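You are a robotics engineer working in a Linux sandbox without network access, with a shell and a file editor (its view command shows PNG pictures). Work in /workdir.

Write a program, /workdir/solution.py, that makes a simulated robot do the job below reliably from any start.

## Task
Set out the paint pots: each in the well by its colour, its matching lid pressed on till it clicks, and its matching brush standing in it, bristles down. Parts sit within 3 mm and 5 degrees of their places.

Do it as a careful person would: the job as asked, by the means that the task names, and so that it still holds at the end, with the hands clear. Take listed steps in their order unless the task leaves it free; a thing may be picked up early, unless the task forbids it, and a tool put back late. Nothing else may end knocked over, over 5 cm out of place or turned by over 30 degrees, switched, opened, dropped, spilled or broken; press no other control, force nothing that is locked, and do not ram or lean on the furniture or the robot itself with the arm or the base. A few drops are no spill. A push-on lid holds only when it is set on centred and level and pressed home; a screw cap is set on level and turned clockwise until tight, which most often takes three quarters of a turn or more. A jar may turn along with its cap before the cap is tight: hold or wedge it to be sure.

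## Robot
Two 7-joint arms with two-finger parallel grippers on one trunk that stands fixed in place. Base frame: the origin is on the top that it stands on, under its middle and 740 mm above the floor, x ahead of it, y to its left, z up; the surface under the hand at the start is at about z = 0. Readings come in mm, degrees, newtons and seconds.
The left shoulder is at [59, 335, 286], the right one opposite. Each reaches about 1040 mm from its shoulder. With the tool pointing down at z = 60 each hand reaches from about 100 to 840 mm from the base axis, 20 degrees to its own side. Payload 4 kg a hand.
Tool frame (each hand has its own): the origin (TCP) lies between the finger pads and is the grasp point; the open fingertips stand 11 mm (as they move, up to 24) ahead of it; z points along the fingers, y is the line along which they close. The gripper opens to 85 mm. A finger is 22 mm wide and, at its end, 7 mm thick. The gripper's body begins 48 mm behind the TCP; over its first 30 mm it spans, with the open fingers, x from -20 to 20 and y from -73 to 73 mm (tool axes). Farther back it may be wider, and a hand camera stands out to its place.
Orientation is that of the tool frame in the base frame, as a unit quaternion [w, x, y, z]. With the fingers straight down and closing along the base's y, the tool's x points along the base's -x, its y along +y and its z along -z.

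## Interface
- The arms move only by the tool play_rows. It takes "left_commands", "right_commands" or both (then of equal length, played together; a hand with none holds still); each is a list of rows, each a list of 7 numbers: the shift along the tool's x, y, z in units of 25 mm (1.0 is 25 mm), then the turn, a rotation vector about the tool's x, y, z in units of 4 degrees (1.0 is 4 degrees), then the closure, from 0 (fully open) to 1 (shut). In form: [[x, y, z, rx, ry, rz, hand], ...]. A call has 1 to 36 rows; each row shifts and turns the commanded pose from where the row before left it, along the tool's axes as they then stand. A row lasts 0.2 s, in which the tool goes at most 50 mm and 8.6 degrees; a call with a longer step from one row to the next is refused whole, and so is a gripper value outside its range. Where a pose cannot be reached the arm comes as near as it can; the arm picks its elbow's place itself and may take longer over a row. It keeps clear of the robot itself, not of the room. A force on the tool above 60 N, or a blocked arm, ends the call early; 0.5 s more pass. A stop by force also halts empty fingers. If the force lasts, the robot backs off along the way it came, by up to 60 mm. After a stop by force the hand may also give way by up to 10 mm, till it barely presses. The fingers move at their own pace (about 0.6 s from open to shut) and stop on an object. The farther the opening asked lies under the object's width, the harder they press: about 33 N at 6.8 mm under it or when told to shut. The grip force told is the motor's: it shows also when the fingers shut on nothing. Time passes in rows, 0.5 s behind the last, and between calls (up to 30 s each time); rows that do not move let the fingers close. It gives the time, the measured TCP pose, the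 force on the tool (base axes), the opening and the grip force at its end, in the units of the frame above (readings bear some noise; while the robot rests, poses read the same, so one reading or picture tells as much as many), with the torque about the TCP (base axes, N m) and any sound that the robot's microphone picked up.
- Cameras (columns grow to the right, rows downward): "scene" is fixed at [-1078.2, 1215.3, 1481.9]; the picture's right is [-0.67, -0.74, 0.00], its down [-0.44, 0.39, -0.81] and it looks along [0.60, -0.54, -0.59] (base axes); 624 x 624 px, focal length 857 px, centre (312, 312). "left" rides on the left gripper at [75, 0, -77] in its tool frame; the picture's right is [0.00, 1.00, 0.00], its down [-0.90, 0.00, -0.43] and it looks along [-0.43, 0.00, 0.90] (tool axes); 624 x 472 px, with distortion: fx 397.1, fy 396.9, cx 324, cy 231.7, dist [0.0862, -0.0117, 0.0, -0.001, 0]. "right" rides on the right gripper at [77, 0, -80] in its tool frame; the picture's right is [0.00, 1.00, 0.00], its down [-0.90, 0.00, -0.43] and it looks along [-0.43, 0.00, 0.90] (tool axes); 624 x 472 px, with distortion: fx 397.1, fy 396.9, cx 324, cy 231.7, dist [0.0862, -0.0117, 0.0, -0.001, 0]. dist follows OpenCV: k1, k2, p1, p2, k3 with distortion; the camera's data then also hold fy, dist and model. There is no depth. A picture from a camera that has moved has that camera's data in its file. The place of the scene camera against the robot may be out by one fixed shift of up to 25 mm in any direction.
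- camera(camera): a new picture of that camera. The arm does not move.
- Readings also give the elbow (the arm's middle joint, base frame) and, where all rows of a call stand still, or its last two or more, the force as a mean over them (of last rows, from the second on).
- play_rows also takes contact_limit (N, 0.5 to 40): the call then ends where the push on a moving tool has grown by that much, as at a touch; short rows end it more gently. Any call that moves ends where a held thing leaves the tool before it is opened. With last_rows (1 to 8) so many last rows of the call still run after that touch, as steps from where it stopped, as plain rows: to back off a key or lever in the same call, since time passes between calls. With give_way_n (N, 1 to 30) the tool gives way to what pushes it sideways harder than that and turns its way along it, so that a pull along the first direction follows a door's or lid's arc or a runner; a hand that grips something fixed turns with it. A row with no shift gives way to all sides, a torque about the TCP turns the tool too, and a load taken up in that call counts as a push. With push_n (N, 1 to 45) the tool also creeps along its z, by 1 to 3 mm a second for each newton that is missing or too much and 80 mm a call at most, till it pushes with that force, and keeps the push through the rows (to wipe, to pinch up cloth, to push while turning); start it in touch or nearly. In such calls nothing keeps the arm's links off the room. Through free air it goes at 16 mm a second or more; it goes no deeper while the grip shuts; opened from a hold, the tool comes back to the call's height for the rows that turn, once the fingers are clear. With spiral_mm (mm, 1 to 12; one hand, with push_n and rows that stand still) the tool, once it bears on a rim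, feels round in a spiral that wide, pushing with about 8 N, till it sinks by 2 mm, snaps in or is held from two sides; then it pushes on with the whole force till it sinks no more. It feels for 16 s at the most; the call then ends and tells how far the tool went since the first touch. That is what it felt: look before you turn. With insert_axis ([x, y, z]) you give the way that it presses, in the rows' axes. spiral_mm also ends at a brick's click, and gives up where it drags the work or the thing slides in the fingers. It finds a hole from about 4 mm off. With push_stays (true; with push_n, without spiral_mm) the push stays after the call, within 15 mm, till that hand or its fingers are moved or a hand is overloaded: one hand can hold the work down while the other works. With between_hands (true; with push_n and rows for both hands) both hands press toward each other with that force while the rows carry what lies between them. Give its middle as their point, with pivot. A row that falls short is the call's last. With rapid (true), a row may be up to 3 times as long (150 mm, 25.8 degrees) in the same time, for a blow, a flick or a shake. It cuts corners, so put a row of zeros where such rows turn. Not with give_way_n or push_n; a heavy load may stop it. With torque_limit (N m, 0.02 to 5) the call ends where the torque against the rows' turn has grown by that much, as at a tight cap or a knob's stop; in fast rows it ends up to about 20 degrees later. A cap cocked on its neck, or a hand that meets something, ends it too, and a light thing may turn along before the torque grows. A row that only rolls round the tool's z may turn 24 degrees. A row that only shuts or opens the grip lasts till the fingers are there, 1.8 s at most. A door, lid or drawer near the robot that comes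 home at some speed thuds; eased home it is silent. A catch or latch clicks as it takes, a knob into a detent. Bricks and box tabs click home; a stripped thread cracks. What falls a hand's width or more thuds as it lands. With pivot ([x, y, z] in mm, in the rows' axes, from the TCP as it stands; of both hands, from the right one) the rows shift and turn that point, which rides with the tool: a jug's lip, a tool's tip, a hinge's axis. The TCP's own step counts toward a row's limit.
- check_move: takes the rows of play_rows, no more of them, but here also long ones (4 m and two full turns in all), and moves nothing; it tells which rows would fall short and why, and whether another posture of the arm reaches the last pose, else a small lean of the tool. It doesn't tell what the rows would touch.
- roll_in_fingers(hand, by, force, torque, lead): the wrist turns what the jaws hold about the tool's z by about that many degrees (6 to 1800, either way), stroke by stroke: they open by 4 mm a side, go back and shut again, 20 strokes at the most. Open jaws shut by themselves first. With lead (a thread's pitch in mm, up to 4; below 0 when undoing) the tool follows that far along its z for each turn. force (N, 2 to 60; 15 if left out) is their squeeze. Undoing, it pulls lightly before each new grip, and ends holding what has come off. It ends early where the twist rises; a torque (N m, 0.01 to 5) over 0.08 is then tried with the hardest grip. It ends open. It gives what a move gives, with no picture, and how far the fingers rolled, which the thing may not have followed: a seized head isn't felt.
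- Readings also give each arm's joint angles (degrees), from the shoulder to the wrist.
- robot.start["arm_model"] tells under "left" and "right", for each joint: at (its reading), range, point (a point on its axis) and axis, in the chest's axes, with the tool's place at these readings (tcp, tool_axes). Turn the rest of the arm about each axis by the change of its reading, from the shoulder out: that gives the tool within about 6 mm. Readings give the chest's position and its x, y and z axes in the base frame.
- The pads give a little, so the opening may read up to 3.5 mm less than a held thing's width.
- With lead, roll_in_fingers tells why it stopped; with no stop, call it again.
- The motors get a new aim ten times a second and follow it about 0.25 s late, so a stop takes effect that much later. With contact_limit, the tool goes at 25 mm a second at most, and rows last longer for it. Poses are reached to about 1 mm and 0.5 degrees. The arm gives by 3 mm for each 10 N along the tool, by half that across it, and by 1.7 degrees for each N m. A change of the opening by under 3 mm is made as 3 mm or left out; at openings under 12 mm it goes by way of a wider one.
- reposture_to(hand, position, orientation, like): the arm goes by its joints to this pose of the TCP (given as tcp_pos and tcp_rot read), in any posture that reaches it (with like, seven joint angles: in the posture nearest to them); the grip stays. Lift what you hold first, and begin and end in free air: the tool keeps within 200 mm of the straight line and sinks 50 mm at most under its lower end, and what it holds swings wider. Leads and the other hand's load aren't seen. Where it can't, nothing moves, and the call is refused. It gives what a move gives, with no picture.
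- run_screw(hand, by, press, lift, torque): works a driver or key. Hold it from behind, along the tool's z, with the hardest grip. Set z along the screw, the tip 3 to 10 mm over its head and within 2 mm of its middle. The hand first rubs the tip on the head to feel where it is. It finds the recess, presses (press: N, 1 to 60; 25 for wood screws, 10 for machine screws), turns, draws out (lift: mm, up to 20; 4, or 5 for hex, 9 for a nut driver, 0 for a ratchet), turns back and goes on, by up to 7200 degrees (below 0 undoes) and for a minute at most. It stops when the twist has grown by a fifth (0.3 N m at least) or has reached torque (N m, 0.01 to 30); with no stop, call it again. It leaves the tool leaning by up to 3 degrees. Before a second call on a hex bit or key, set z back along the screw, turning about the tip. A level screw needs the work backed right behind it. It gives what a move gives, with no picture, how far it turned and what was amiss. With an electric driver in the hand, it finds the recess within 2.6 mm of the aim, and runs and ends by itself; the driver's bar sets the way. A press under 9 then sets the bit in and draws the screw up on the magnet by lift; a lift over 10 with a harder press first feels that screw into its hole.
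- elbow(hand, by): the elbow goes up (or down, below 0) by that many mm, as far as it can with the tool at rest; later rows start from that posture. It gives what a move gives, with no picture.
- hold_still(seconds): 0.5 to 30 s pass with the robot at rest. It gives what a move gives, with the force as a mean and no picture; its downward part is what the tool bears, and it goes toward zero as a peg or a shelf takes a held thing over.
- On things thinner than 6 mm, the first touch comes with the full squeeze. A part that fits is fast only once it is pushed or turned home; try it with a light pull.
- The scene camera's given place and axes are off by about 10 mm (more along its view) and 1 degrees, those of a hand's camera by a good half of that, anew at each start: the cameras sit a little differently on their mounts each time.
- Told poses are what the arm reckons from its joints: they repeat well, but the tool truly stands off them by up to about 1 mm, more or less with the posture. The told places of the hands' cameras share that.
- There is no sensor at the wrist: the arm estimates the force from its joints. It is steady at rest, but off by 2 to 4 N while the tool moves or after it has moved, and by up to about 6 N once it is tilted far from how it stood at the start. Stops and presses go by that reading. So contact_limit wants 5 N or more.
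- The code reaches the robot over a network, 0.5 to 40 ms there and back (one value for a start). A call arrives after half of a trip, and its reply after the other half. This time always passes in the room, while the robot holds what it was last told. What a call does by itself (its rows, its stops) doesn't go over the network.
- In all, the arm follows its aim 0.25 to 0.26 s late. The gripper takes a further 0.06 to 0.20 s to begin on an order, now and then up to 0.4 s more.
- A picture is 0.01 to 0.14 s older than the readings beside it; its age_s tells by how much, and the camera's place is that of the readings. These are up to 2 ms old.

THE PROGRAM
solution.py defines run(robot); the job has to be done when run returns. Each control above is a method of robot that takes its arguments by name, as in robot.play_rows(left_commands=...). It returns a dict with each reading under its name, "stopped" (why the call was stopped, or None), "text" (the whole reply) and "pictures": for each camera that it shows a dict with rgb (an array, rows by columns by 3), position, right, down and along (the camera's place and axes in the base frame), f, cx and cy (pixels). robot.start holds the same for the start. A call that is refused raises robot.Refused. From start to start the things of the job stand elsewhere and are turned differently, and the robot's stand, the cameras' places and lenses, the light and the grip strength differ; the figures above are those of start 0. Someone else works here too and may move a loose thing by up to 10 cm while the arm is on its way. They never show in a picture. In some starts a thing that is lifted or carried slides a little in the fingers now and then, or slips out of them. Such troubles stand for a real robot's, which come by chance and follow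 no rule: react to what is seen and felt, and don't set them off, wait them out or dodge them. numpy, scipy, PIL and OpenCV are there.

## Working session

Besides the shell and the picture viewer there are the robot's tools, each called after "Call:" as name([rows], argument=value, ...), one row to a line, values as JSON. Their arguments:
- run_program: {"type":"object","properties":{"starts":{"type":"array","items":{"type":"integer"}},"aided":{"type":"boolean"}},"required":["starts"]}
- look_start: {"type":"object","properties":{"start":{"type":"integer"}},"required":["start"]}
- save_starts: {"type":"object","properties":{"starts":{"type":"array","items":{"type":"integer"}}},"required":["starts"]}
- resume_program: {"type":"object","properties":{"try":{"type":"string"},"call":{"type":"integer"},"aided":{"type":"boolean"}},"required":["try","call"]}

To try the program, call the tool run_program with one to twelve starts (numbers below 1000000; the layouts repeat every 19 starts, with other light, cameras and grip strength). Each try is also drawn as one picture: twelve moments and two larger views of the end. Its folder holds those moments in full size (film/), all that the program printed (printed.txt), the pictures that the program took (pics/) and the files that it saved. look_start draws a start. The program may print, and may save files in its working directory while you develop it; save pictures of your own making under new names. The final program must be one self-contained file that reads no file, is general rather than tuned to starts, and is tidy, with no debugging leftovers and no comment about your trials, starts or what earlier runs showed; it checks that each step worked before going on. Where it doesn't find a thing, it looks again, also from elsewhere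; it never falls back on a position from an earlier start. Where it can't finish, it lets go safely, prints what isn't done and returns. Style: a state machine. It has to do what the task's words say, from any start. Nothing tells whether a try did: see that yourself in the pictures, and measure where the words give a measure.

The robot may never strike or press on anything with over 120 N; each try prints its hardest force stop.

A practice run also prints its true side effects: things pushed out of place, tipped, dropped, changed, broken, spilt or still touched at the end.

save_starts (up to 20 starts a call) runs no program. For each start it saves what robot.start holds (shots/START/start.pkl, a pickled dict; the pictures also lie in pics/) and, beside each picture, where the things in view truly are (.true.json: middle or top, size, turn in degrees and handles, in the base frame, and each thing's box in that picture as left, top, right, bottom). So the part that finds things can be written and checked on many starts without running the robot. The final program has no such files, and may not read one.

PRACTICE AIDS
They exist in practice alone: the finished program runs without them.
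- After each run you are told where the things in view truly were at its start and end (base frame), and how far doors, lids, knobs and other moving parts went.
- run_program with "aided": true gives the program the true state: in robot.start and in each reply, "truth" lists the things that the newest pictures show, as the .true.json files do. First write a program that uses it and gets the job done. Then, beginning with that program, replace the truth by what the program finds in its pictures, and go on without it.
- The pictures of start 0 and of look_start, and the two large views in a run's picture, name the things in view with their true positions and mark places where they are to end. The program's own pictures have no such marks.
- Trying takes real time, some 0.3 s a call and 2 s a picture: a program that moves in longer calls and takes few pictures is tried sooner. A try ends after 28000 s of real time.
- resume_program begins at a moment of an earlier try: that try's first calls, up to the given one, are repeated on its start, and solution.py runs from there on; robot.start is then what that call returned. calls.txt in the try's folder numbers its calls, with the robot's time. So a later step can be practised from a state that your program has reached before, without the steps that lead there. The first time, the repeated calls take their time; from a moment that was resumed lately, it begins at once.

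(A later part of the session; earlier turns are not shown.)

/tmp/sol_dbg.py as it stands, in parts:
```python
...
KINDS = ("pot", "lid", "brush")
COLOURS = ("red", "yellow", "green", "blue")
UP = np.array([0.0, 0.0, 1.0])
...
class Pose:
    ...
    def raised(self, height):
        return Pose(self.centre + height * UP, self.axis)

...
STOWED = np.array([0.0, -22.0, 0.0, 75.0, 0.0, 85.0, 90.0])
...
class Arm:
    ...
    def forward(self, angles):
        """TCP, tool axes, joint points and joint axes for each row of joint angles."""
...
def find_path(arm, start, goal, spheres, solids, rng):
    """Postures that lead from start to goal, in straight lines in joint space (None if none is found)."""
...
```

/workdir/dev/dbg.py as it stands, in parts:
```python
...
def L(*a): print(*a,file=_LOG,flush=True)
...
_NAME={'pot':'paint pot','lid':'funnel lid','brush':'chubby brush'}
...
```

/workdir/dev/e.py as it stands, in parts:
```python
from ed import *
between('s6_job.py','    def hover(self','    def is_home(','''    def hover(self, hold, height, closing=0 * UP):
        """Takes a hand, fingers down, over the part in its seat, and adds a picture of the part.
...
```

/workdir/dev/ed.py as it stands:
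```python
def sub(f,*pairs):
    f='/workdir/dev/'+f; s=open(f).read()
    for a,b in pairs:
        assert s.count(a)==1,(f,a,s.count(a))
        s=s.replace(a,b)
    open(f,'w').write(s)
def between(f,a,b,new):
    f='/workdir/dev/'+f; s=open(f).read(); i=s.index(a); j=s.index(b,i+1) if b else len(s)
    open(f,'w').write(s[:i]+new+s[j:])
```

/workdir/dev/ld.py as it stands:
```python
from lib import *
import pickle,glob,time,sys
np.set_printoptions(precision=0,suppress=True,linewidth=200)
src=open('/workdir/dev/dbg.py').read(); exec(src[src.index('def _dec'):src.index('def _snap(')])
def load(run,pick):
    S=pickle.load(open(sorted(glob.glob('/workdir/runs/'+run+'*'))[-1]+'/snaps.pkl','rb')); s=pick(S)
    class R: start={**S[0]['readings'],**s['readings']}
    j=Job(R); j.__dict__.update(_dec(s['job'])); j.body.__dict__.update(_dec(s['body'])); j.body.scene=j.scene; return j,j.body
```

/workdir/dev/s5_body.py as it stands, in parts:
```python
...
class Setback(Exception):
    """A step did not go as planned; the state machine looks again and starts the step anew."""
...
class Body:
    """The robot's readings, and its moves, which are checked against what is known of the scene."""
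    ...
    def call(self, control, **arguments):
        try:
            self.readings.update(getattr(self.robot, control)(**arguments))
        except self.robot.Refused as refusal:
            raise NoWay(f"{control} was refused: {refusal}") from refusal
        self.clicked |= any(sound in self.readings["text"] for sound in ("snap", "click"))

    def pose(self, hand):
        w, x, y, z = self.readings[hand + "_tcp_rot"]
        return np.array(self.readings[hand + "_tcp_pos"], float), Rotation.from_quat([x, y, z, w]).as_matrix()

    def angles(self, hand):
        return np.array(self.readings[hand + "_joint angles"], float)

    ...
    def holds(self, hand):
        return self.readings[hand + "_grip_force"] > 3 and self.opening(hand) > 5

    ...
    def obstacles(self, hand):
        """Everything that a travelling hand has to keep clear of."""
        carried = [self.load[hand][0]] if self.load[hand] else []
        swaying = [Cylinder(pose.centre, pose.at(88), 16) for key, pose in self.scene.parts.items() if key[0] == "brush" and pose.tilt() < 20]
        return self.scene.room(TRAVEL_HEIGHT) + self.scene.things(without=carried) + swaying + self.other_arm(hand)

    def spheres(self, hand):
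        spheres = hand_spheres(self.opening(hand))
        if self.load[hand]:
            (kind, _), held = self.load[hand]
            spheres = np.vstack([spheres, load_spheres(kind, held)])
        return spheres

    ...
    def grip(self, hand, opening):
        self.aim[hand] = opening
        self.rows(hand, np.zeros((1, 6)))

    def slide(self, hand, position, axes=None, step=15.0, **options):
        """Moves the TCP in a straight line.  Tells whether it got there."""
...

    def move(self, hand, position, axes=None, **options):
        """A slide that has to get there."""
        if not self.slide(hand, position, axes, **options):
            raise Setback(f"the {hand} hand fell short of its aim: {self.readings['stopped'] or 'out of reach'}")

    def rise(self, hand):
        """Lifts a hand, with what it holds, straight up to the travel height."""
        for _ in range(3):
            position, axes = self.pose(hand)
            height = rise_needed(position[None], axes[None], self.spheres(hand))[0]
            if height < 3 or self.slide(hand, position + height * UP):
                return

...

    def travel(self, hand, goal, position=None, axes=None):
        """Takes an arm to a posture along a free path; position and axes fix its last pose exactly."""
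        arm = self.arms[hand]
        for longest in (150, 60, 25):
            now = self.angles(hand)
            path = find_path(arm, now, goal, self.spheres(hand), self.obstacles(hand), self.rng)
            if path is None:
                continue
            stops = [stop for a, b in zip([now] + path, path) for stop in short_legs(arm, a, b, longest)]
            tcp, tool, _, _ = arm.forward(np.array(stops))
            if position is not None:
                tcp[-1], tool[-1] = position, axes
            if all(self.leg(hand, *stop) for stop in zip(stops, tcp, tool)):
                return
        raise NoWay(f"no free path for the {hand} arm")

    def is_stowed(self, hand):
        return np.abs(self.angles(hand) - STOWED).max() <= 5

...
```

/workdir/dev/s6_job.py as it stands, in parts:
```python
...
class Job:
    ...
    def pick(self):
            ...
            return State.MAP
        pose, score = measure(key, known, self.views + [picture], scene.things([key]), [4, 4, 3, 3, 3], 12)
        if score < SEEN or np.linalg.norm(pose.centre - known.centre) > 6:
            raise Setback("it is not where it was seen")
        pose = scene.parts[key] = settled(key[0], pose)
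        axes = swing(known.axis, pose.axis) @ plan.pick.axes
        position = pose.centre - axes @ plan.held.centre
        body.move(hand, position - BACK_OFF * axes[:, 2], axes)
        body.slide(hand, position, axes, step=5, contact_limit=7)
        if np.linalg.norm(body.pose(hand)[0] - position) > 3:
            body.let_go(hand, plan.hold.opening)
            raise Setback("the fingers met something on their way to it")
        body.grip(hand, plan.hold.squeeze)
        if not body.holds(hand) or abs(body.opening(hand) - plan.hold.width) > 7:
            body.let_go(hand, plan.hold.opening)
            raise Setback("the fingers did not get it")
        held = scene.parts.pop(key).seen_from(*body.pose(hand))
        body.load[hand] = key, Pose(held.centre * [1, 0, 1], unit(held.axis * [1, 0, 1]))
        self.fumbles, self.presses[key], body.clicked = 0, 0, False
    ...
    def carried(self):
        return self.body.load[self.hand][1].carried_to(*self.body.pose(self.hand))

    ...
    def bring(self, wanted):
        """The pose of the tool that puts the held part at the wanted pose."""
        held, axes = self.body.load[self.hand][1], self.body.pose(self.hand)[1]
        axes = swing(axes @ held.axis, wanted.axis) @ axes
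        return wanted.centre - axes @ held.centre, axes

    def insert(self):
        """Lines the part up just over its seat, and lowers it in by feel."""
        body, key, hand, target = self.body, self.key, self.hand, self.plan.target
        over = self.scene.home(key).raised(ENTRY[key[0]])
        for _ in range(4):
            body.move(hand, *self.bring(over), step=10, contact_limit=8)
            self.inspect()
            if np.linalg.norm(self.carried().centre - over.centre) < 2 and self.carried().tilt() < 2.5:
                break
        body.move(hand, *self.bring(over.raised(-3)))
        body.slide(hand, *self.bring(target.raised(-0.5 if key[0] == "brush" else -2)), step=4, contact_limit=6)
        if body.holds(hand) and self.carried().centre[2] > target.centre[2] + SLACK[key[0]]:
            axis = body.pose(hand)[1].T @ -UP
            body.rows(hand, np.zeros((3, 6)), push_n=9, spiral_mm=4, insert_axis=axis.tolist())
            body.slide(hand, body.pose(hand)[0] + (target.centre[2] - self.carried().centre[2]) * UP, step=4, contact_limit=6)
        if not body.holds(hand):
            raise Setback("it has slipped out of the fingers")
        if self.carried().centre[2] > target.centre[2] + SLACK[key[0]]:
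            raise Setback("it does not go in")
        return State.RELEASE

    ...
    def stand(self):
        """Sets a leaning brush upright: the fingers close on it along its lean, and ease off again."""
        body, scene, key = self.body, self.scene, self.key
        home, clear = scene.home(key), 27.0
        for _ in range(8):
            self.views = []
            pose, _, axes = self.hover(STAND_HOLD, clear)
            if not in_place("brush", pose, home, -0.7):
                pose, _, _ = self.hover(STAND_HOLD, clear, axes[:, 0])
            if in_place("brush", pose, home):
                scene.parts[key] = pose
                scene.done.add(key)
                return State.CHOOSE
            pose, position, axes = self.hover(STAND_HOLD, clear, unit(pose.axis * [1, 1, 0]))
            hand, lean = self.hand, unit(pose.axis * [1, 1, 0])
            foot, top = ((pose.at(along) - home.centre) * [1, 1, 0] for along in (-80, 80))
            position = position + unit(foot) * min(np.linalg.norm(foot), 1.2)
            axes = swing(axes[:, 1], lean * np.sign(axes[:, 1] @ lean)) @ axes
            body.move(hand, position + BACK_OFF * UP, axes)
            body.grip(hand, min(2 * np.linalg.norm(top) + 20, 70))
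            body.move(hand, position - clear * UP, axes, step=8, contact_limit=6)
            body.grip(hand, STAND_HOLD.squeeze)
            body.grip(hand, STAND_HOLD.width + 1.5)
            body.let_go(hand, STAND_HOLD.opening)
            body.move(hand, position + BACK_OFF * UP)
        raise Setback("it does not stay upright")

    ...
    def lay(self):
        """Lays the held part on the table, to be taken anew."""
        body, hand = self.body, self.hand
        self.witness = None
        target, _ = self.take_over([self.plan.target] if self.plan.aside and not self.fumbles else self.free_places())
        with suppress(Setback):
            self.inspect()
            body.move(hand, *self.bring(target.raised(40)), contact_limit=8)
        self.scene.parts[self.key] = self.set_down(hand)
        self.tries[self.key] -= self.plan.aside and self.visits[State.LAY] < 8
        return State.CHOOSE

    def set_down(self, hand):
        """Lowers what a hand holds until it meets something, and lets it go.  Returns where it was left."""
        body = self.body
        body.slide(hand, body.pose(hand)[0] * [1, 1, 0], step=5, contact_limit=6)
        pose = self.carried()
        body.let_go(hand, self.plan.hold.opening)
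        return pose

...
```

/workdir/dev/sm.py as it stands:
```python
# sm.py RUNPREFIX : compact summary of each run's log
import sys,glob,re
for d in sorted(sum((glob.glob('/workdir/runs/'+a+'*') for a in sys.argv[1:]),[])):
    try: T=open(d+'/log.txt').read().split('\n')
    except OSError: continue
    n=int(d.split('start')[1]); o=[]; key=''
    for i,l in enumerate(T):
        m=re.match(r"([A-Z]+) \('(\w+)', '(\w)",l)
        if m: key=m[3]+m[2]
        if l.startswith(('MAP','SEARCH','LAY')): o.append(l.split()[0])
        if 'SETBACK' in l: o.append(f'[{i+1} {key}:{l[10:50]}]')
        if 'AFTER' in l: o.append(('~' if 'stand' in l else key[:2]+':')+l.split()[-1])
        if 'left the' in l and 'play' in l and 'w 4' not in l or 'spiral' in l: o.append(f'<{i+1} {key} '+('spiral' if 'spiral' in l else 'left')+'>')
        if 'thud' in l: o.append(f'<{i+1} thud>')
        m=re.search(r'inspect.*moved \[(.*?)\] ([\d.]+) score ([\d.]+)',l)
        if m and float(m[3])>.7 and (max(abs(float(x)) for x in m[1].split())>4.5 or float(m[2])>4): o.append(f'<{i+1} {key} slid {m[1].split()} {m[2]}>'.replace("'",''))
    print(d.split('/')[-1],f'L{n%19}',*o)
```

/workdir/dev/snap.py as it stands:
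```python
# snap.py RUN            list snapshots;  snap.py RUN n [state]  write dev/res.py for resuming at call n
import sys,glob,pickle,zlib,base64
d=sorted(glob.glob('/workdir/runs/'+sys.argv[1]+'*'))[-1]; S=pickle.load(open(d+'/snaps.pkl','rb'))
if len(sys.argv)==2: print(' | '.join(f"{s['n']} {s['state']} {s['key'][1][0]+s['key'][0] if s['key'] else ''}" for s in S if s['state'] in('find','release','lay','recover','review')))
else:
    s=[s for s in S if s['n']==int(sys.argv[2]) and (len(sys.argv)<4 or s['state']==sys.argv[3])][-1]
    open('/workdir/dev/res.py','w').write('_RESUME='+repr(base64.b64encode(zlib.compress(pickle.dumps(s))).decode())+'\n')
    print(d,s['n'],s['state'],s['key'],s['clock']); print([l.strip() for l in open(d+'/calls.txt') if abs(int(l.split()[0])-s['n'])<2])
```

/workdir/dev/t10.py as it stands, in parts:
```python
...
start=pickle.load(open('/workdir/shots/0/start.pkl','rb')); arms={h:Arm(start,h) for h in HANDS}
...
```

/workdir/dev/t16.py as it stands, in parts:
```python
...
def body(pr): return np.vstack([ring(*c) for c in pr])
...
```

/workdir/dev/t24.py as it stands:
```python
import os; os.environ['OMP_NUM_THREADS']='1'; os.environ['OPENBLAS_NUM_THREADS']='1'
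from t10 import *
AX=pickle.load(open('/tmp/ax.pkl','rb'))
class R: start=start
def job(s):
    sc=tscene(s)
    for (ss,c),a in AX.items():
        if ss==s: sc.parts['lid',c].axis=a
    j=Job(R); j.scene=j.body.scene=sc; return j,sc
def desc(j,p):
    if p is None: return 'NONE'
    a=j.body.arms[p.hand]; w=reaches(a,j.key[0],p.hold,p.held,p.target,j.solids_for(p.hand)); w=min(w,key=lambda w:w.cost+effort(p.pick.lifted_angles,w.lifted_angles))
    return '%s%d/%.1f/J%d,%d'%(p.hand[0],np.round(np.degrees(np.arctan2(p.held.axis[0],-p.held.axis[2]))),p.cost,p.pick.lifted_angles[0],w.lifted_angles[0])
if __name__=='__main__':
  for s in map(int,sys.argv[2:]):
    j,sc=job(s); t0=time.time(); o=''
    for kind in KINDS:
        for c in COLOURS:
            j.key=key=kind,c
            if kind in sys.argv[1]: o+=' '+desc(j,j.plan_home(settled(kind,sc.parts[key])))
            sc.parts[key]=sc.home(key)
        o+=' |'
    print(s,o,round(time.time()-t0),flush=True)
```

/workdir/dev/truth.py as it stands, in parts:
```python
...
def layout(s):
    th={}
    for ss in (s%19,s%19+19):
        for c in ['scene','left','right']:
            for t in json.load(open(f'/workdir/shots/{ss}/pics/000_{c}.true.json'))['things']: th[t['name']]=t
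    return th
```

```bash
cd /workdir/dev; python3 - <<'E'
from ed import *
sub('s5_body.py',
('''    def rise(self, hand):''','''    def feel(self, hand, position, axes=None, step=5.0):
        """Slides until the tool meets something.  Tells whether it got to its aim.

        The force reading drifts as the arm moves, so a stop counts only if a second push gets no further.
        """
        for _ in range(4):
            before = self.pose(hand)[0]
            self.slide(hand, position, axes, step, contact_limit=6)
            gone, left = (np.linalg.norm(self.pose(hand)[0] - point) for point in (before, position))
            if left < 3 or gone < 3 or (self.load[hand] and not self.holds(hand)):
                break
        return left < 3

    def rise(self, hand):'''),
('''    def move(self, hand, position, axes=None, **options):
        """A slide that has to get there."""
        if not self.slide(hand, position, axes, **options):
''','''    def move(self, hand, position, axes=None, gently=False):
        """A slide that has to get there."""
        if not (self.feel if gently else self.slide)(hand, position, axes):
'''),
('''    def travel(self, hand, goal, position=None, axes=None):''','''    def route(self, hand, goal):
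        """Postures that lead an arm to a goal, if need be by way of the stowed one (None if none are found)."""
        def path(start, end):
            return find_path(self.arms[hand], start, end, self.spheres(hand), self.obstacles(hand), self.rng)

        direct = path(self.angles(hand), goal)
        if direct or goal is STOWED or self.is_stowed(hand):
            return direct
        out, back = path(self.angles(hand), STOWED), path(STOWED, goal)
        return out and back and out + back

    def travel(self, hand, goal, position=None, axes=None):'''),
('''            now = self.angles(hand)
            path = find_path(arm, now, goal, self.spheres(hand), self.obstacles(hand), self.rng)
''','''            now, path = self.angles(hand), self.route(hand, goal)
'''))
sub('s6_job.py',
('''        body.slide(hand, position, axes, step=5, contact_limit=7)
        if np.linalg.norm(body.pose(hand)[0] - position) > 3:
''','''        if not body.feel(hand, position, axes):
'''),
("body.move(hand, *self.bring(over), step=10, contact_limit=8)","body.move(hand, *self.bring(over), gently=True)"),
('''body.slide(hand, *self.bring(target.raised(-0.5 if key[0] == "brush" else -2)), step=4, contact_limit=6)''','''body.feel(hand, *self.bring(target.raised(-0.5 if key[0] == "brush" else -2)))'''),
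("body.slide(hand, body.pose(hand)[0] + (target.centre[2] - self.carried().centre[2]) * UP, step=4, contact_limit=6)","body.feel(hand, body.pose(hand)[0] + (target.centre[2] - self.carried().centre[2]) * UP)"),
("body.move(hand, position - clear * UP, axes, step=8, contact_limit=6)","body.move(hand, position - clear * UP, axes, gently=True)"),
("body.move(hand, *self.bring(target.raised(40)), contact_limit=8)","body.move(hand, *self.bring(target.raised(40)), gently=True)"),
("body.slide(hand, body.pose(hand)[0] * [1, 1, 0], step=5, contact_limit=6)","body.feel(hand, body.pose(hand)[0] * [1, 1, 0])"))
sub('s5_body.py',("def feel(self, hand, position, axes=None, step=5.0):","def feel(self, hand, position, axes=None):"),("self.slide(hand, position, axes, step, contact_limit=6)","self.slide(hand, position, axes, step=5, contact_limit=6)"))
E
cat > x2.py <<'E'
# dev only: lets one pot, one lid and one brush fall on the way
_x={}
_leg=Body.leg
def _legx(self,hand,angles,position,axes):
    if not _x:
        _x['rng']=r=np.random.default_rng(int(abs(self.robot.start['right_tcp_pos'][0]*10+self.robot.start['left_tcp_pos'][1]*100)))
        _x['todo']={(k,COLOURS[r.integers(4)]) for k in KINDS}
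    if self.load[hand] and self.load[hand][0] in _x['todo']:
        key=self.load[hand][0]; _x['todo'].discard(key); f=np.clip(_x['rng'].uniform(-.2,1.1),0,1)
        q=self.angles(hand)+f*(angles-self.angles(hand)); t,R,_,_=self.arms[hand].forward(q[None])
        if f>0: _leg(self,hand,q,t[0],R[0])
        a=self.aim[hand]; self.grip(hand,85); self.call('hold_still',seconds=2); self.grip(hand,a)
        T={t.get('name'):t for t in self.readings.get('truth') or []}.get(key[1]+' '+_NAME[key[0]])
        L('   AFTER DROP',key[1][0]+key[0]+f'@{f:.1f}:'+(f"{T['centre']}t{T['tilt']}".replace(' ','').replace('.0','') if T else '?'))
        raise Setback('sabotage')
    return _leg(self,hand,angles,position,axes)
Body.leg=_legx
E
./build.sh dev/dbg.py dev/x2.py
```

```text
2034 solution.py
```

Call:
run_program(starts=[301,302,303,304,305,306], aided=true)

```text
start 301: the program ran to its end; ended at 1732 s after 1046 calls; force stops 0; side effects: none; picture: runs/021_start301/film.png
truly, at the start (base frame, mm): red paint pot middle [371.0, 304.0, 30.0], turned 144.0 degrees; red chubby brush middle [361.0, -410.0, 24.0], turned -122.0 degrees; yellow paint pot middle [224.0, 459.0, 30.0], turned 59.0 degrees; yellow chubby brush middle [440.0, -283.0, 24.0], turned -122.0 degrees; green paint pot middle [328.0, 425.0, 30.0], turned -81.0 degrees; green chubby brush middle [388.0, -368.0, 24.0], turned -122.0 degrees; blue chubby brush middle [413.0, -327.0, 24.0], turned -122.0 degrees; red funnel lid middle [444.0, 36.0, 29.0], turned -82.0 degrees; yellow funnel lid middle [465.0, -123.0, 29.0], turned -82.0 degrees; green funnel lid middle [434.0, 115.0, 29.0], turned -82.0 degrees; blue funnel lid middle [455.0, -43.0, 29.0], turned -82.0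 degrees; lid block middle [450.0, -4.0, 19.0], turned -82.0 degrees; leaflet middle [649.0, -18.0, 133.0], turned -86.0 degrees; brush rest middle [400.0, -347.0, 13.0], turned -122.0 degrees
truly, at the end (base frame, mm): red paint pot middle [310.0, 140.0, 38.0], turned 144.0 degrees; red chubby brush middle [310.0, 140.0, 98.0], turned -47.0 degrees; yellow paint pot middle [310.0, 60.0, 38.0], turned 79.0 degrees; yellow chubby brush middle [311.0, 60.0, 98.0], turned 134.0 degrees; green paint pot middle [310.0, -20.0, 38.0], turned -74.0 degrees; green chubby brush middle [311.0, -20.0, 98.0], turned 124.0 degrees; blue paint pot middle [310.0, -100.0, 38.0], turned -23.0 degrees; blue chubby brush middle [311.0, -100.0, 98.0], turned -24.0 degrees; red funnel lid middle [310.0, 140.0, 50.0], turned -52.0 degrees; yellow funnel lid middle [310.0, 60.0, 50.0], turned -32.0 degrees; green funnel lid middle [310.0, -20.0, 50.0], turned -88.0 degrees; blue funnel lid middle [310.0, -100.0, 50.0], turned -100.0 degrees
pick green pot: it did not come up with the hand
carry green pot: sabotage
pick green pot: it is not where it was seen
something on the table has moved
something on the table has moved
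carry blue lid: sabotage
carry blue brush: sabotage
All four paint pots are set out.

start 302: the program ran to its end; ended at 1409 s after 890 calls; force stops 0; side effects: none; picture: runs/021_start302/film.png
truly, at the start (base frame, mm): red paint pot middle [390.0, 259.0, 30.0], turned -72.0 degrees; red chubby brush middle [341.0, -420.0, 24.0], turned -58.0 degrees; yellow paint pot middle [514.0, 368.0, 30.0], turned 45.0 degrees; yellow chubby brush middle [261.0, -293.0, 24.0], turned -58.0 degrees; green paint pot middle [350.0, 444.0, 30.0], turned 50.0 degrees; green chubby brush middle [315.0, -378.0, 24.0], turned -58.0 degrees; blue paint pot middle [304.0, 273.0, 30.0], turned 132.0 degrees; blue chubby brush middle [289.0, -337.0, 24.0], turned -58.0 degrees; red funnel lid middle [474.0, 38.0, 29.0], turned -90.0 degrees; yellow funnel lid middle [474.0, -122.0, 29.0], turned -90.0 degrees; green funnel lid middle [473.0, 221.0, 23.0], turned -173.0 degrees; blue funnel lid middle [474.0, -42.0, 29.0], turned -90.0 degrees; lid block middle [474.0, -2.0, 19.0], turned -90.0 degrees; leaflet middle [631.0, -21.0, 133.0], turned -92.0 degrees; brush rest middle [302.0, -357.0, 13.0], turned -58.0 degrees
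truly, at the end (base frame, mm): red paint pot middle [310.0, 140.0, 38.0], turned -113.0 degrees; red chubby brush middle [311.0, 140.0, 98.0], turned -30.0 degrees; yellow paint pot middle [310.0, 60.0, 38.0], turned 35.0 degrees; yellow chubby brush middle [311.0, 61.0, 98.0], turned 137.0 degrees; green paint pot middle [310.0, -20.0, 38.0], turned 19.0 degrees; green chubby brush middle [309.0, -21.0, 98.0], turned 12.0 degrees; blue paint pot middle [310.0, -100.0, 38.0], turned -54.0 degrees; blue chubby brush middle [309.0, -100.0, 98.0], turned -151.0 degrees; red funnel lid middle [310.0, 140.0, 50.0], turned -47.0 degrees; yellow funnel lid middle [310.0, 60.0, 50.0], turned -90.0 degrees; green funnel lid middle [310.0, -20.0, 50.0], turned 172.0 degrees; blue funnel lid middle [310.0, -100.0, 50.0], turned -90.0 degrees
carry blue pot: sabotage
carry green lid: sabotage
carry green brush: sabotage
something on the table has moved
something on the table has moved
All four paint pots are set out.

start 303: the program ran to its end; ended at 1481 s after 896 calls; force stops 0; side effects: none; picture: runs/021_start303/film.png
truly, at the start (base frame, mm): red paint pot middle [396.0, 245.0, 30.0], turned 175.0 degrees; red chubby brush middle [301.0, -461.0, 24.0], turned -59.0 degrees; yellow paint pot middle [310.0, 409.0, 30.0], turned 101.0 degrees; yellow chubby brush middle [223.0, -332.0, 24.0], turned -59.0 degrees; green paint pot middle [149.0, 379.0, 30.0], turned -3.0 degrees; green chubby brush middle [275.0, -418.0, 24.0], turned -59.0 degrees; blue paint pot middle [286.0, 321.0, 30.0], turned 94.0 degrees; blue chubby brush middle [250.0, -377.0, 24.0], turned -59.0 degrees; red funnel lid middle [396.0, -9.0, 29.0], turned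 -79.0 degrees; yellow funnel lid middle [428.0, -165.0, 29.0], turned -79.0 degrees; green funnel lid middle [307.0, 222.0, 23.0], turned -155.0 degrees; blue funnel lid middle [412.0, -87.0, 29.0], turned -79.0 degrees; leaflet middle [627.0, -95.0, 133.0], turned -91.0 degrees; lid block middle [404.0, -48.0, 19.0], turned -79.0 degrees; brush rest middle [262.0, -397.0, 13.0], turned -59.0 degrees
truly, at the end (base frame, mm): red paint pot middle [260.0, 90.0, 38.0], turned -134.0 degrees; red chubby brush middle [260.0, 91.0, 98.0], turned -49.0 degrees; yellow paint pot middle [260.0, 10.0, 38.0], turned 101.0 degrees; yellow chubby brush middle [261.0, 10.0, 98.0], turned -92.0 degrees; green paint pot middle [260.0, -70.0, 38.0], turned 77.0 degrees; green chubby brush middle [261.0, -70.0, 98.0], turned 136.0 degrees; blue paint pot middle [260.0, -150.0, 38.0], turned 74.0 degrees; blue chubby brush middle [261.0, -150.0, 98.0], turned -141.0 degrees; red funnel lid middle [260.0, 90.0, 50.0], turned -70.0 degrees; yellow funnel lid middle [260.0, 10.0, 50.0], turned -58.0 degrees; green funnel lid middle [260.0, -70.0, 50.0], turned 155.0 degrees; blue funnel lid middle [260.0, -150.0, 50.0], turned -106.0 degrees
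carry yellow pot: sabotage
carry blue lid: sabotage
carry green brush: sabotage
All four paint pots are set out.

start 304: the program ran to its end; ended at 1643 s after 936 calls; force stops 0; side effects: none; picture: runs/021_start304/film.png
truly, at the start (base frame, mm): red paint pot middle [365.0, 172.0, 30.0], turned -107.0 degrees; red chubby brush middle [229.0, -446.0, 24.0], turned -100.0 degrees; yellow paint pot middle [427.0, 354.0, 30.0], turned -87.0 degrees; yellow chubby brush middle [255.0, -298.0, 24.0], turned -100.0 degrees; green paint pot middle [357.0, 431.0, 30.0], turned 91.0 degrees; green chubby brush middle [238.0, -397.0, 24.0], turned -100.0 degrees; blue paint pot middle [66.0, 212.0, 30.0], turned 81.0 degrees; blue chubby brush middle [246.0, -349.0, 24.0], turned -100.0 degrees; red funnel lid middle [406.0, 33.0, 28.0], turned 12.0 degrees; yellow funnel lid middle [405.0, -207.0, 28.0], turned 158.0 degrees; green funnel lid middle [308.0, 290.0, 23.0], turned -109.0 degrees; blue funnel lid middle [359.0, -114.0, 29.0], turned -90.0 degrees; leaflet middle [606.0, 51.0, 133.0], turned -88.0 degrees; lid block middle [360.0, -74.0, 19.0], turned -90.0 degrees; brush rest middle [242.0, -373.0, 13.0], turned -100.0 degrees
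truly, at the end (base frame, mm): red paint pot middle [260.0, 90.0, 38.0], turned -128.0 degrees; red chubby brush middle [259.0, 90.0, 98.0], turned 14.0 degrees; yellow paint pot middle [260.0, 10.0, 38.0], turned -107.0 degrees; yellow chubby brush middle [260.0, 10.0, 98.0], turned 130.0 degrees; green paint pot middle [260.0, -70.0, 38.0], turned 79.0 degrees; green chubby brush middle [260.0, -70.0, 98.0], turned 164.0 degrees; blue paint pot middle [260.0, -150.0, 38.0], turned 71.0 degrees; blue chubby brush middle [260.0, -151.0, 98.0], turned 54.0 degrees; red funnel lid middle [260.0, 90.0, 50.0], turned 52.0 degrees; yellow funnel lid middle [260.0, 10.0, 50.0], turned -141.0 degrees; green funnel lid middle [260.0, -70.0, 50.0], turned 162.0 degrees; blue funnel lid middle [260.0, -150.0, 50.0], turned 134.0 degrees
carry green pot: sabotage
something on the table has moved
carry blue lid: sabotage
carry red brush: sabotage
All four paint pots are set out.

start 305: the program ran to its end; ended at 1442 s after 809 calls; force stops 0; side effects: none; picture: runs/021_start305/film.png
truly, at the start (base frame, mm): red paint pot middle [364.0, 212.0, 30.0], turned -16.0 degrees; red chubby brush middle [296.0, -470.0, 24.0], turned -98.0 degrees; yellow chubby brush middle [318.0, -321.0, 24.0], turned -98.0 degrees; green paint pot middle [208.0, 361.0, 30.0], turned -108.0 degrees; green chubby brush middle [303.0, -420.0, 24.0], turned -98.0 degrees; blue paint pot middle [175.0, 162.0, 30.0], turned -19.0 degrees; blue chubby brush middle [310.0, -372.0, 24.0], turned -98.0 degrees; red funnel lid middle [392.0, -54.0, 20.0], turned -106.0 degrees; yellow funnel lid middle [318.0, -224.0, 29.0], turned -93.0 degrees; green funnel lid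 middle [305.0, 103.0, 29.0], turned -172.0 degrees; blue funnel lid middle [323.0, -144.0, 29.0], turned -93.0 degrees; leaflet middle [533.0, -79.0, 133.0], turned -90.0 degrees; brush rest middle [307.0, -396.0, 13.0], turned -98.0 degrees; lid block middle [325.0, -104.0, 19.0], turned -93.0 degrees
truly, at the end (base frame, mm): red paint pot middle [210.0, 40.0, 38.0], turned -57.0 degrees; red chubby brush middle [209.0, 41.0, 98.0], turned -61.0 degrees; yellow paint pot middle [210.0, -40.0, 38.0], turned -175.0 degrees; yellow chubby brush middle [210.0, -39.0, 98.0], turned -34.0 degrees; green paint pot middle [210.0, -120.0, 38.0], turned -37.0 degrees; green chubby brush middle [211.0, -120.0, 98.0], turned 164.0 degrees; blue paint pot middle [210.0, -200.0, 38.0], turned -62.0 degrees; blue chubby brush middle [209.0, -200.0, 98.0], turned 156.0 degrees; red funnel lid middle [210.0, 40.0, 50.0], turned 109.0 degrees; yellow funnel lid middle [210.0, -40.0, 50.0], turned -143.0 degrees; green funnel lid middle [210.0, -120.0, 50.0], turned 121.0 degrees; blue funnel lid middle [210.0, -200.0, 50.0], turned -113.0 degrees
carry blue pot: sabotage
carry yellow lid: sabotage
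carry green brush: sabotage
All four paint pots are set out.

start 306: the program ran to its end; ended at 1600 s after 989 calls; force stops 0; side effects: none; picture: runs/021_start306/film.png
truly, at the start (base frame, mm): red paint pot middle [486.0, 256.0, 30.0], turned -48.0 degrees; red chubby brush middle [294.0, -406.0, 24.0], turned -60.0 degrees; yellow paint pot middle [395.0, 317.0, 30.0], turned 131.0 degrees; yellow chubby brush middle [220.0, -275.0, 24.0], turned -60.0 degrees; green paint pot middle [193.0, 411.0, 30.0], turned -43.0 degrees; green chubby brush middle [269.0, -362.0, 24.0], turned -60.0 degrees; blue paint pot middle [265.0, 251.0, 30.0], turned -147.0 degrees; blue chubby brush middle [246.0, -320.0, 24.0], turned -60.0 degrees; red funnel lid middle [432.0, 10.0, 29.0], turned -78.0 degrees; yellow funnel lid middle [476.0, -213.0, 20.0], turned 107.0 degrees; green funnel lid middle [477.0, 104.0, 20.0], turned -103.0 degrees; blue funnel lid middle [449.0, -68.0, 29.0], turned -78.0 degrees; lid block middle [441.0, -29.0, 19.0], turned -78.0 degrees; leaflet middle [653.0, -61.0, 133.0], turned -84.0 degrees; brush rest middle [258.0, -341.0, 13.0], turned -60.0 degrees
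truly, at the end (base frame, mm): red paint pot middle [310.0, 140.0, 38.0], turned -177.0 degrees; red chubby brush middle [308.0, 140.0, 98.0], turned -33.0 degrees; yellow paint pot middle [310.0, 60.0, 38.0], turned 81.0 degrees; yellow chubby brush middle [310.0, 60.0, 98.0], turned -162.0 degrees; green paint pot middle [310.0, -20.0, 38.0], turned -23.0 degrees; green chubby brush middle [311.0, -20.0, 98.0], turned 91.0 degrees; blue paint pot middle [310.0, -100.0, 38.0], turned -118.0 degrees; blue chubby brush middle [245.0, -318.0, 24.0], turned -61.0 degrees; red funnel lid middle [310.0, 140.0, 50.0], turned -68.0 degrees; yellow funnel lid middle [310.0, 60.0, 50.0], turned 164.0 degrees; green funnel lid middle [310.0, -20.0, 50.0], turned -113.0 degrees; blue funnel lid middle [432.0, -75.0, 61.0], turned -63.0 degrees
carry red pot: sabotage
carry blue lid: sabotage
pick blue lid: it is not where it was seen
pick blue lid: it is not where it was seen
pick blue lid: it is not where it was seen
pick blue lid: it is not where it was seen
pick blue lid: it is not where it was seen
carry yellow brush: sabotage
Not done: blue lid, blue brush
```

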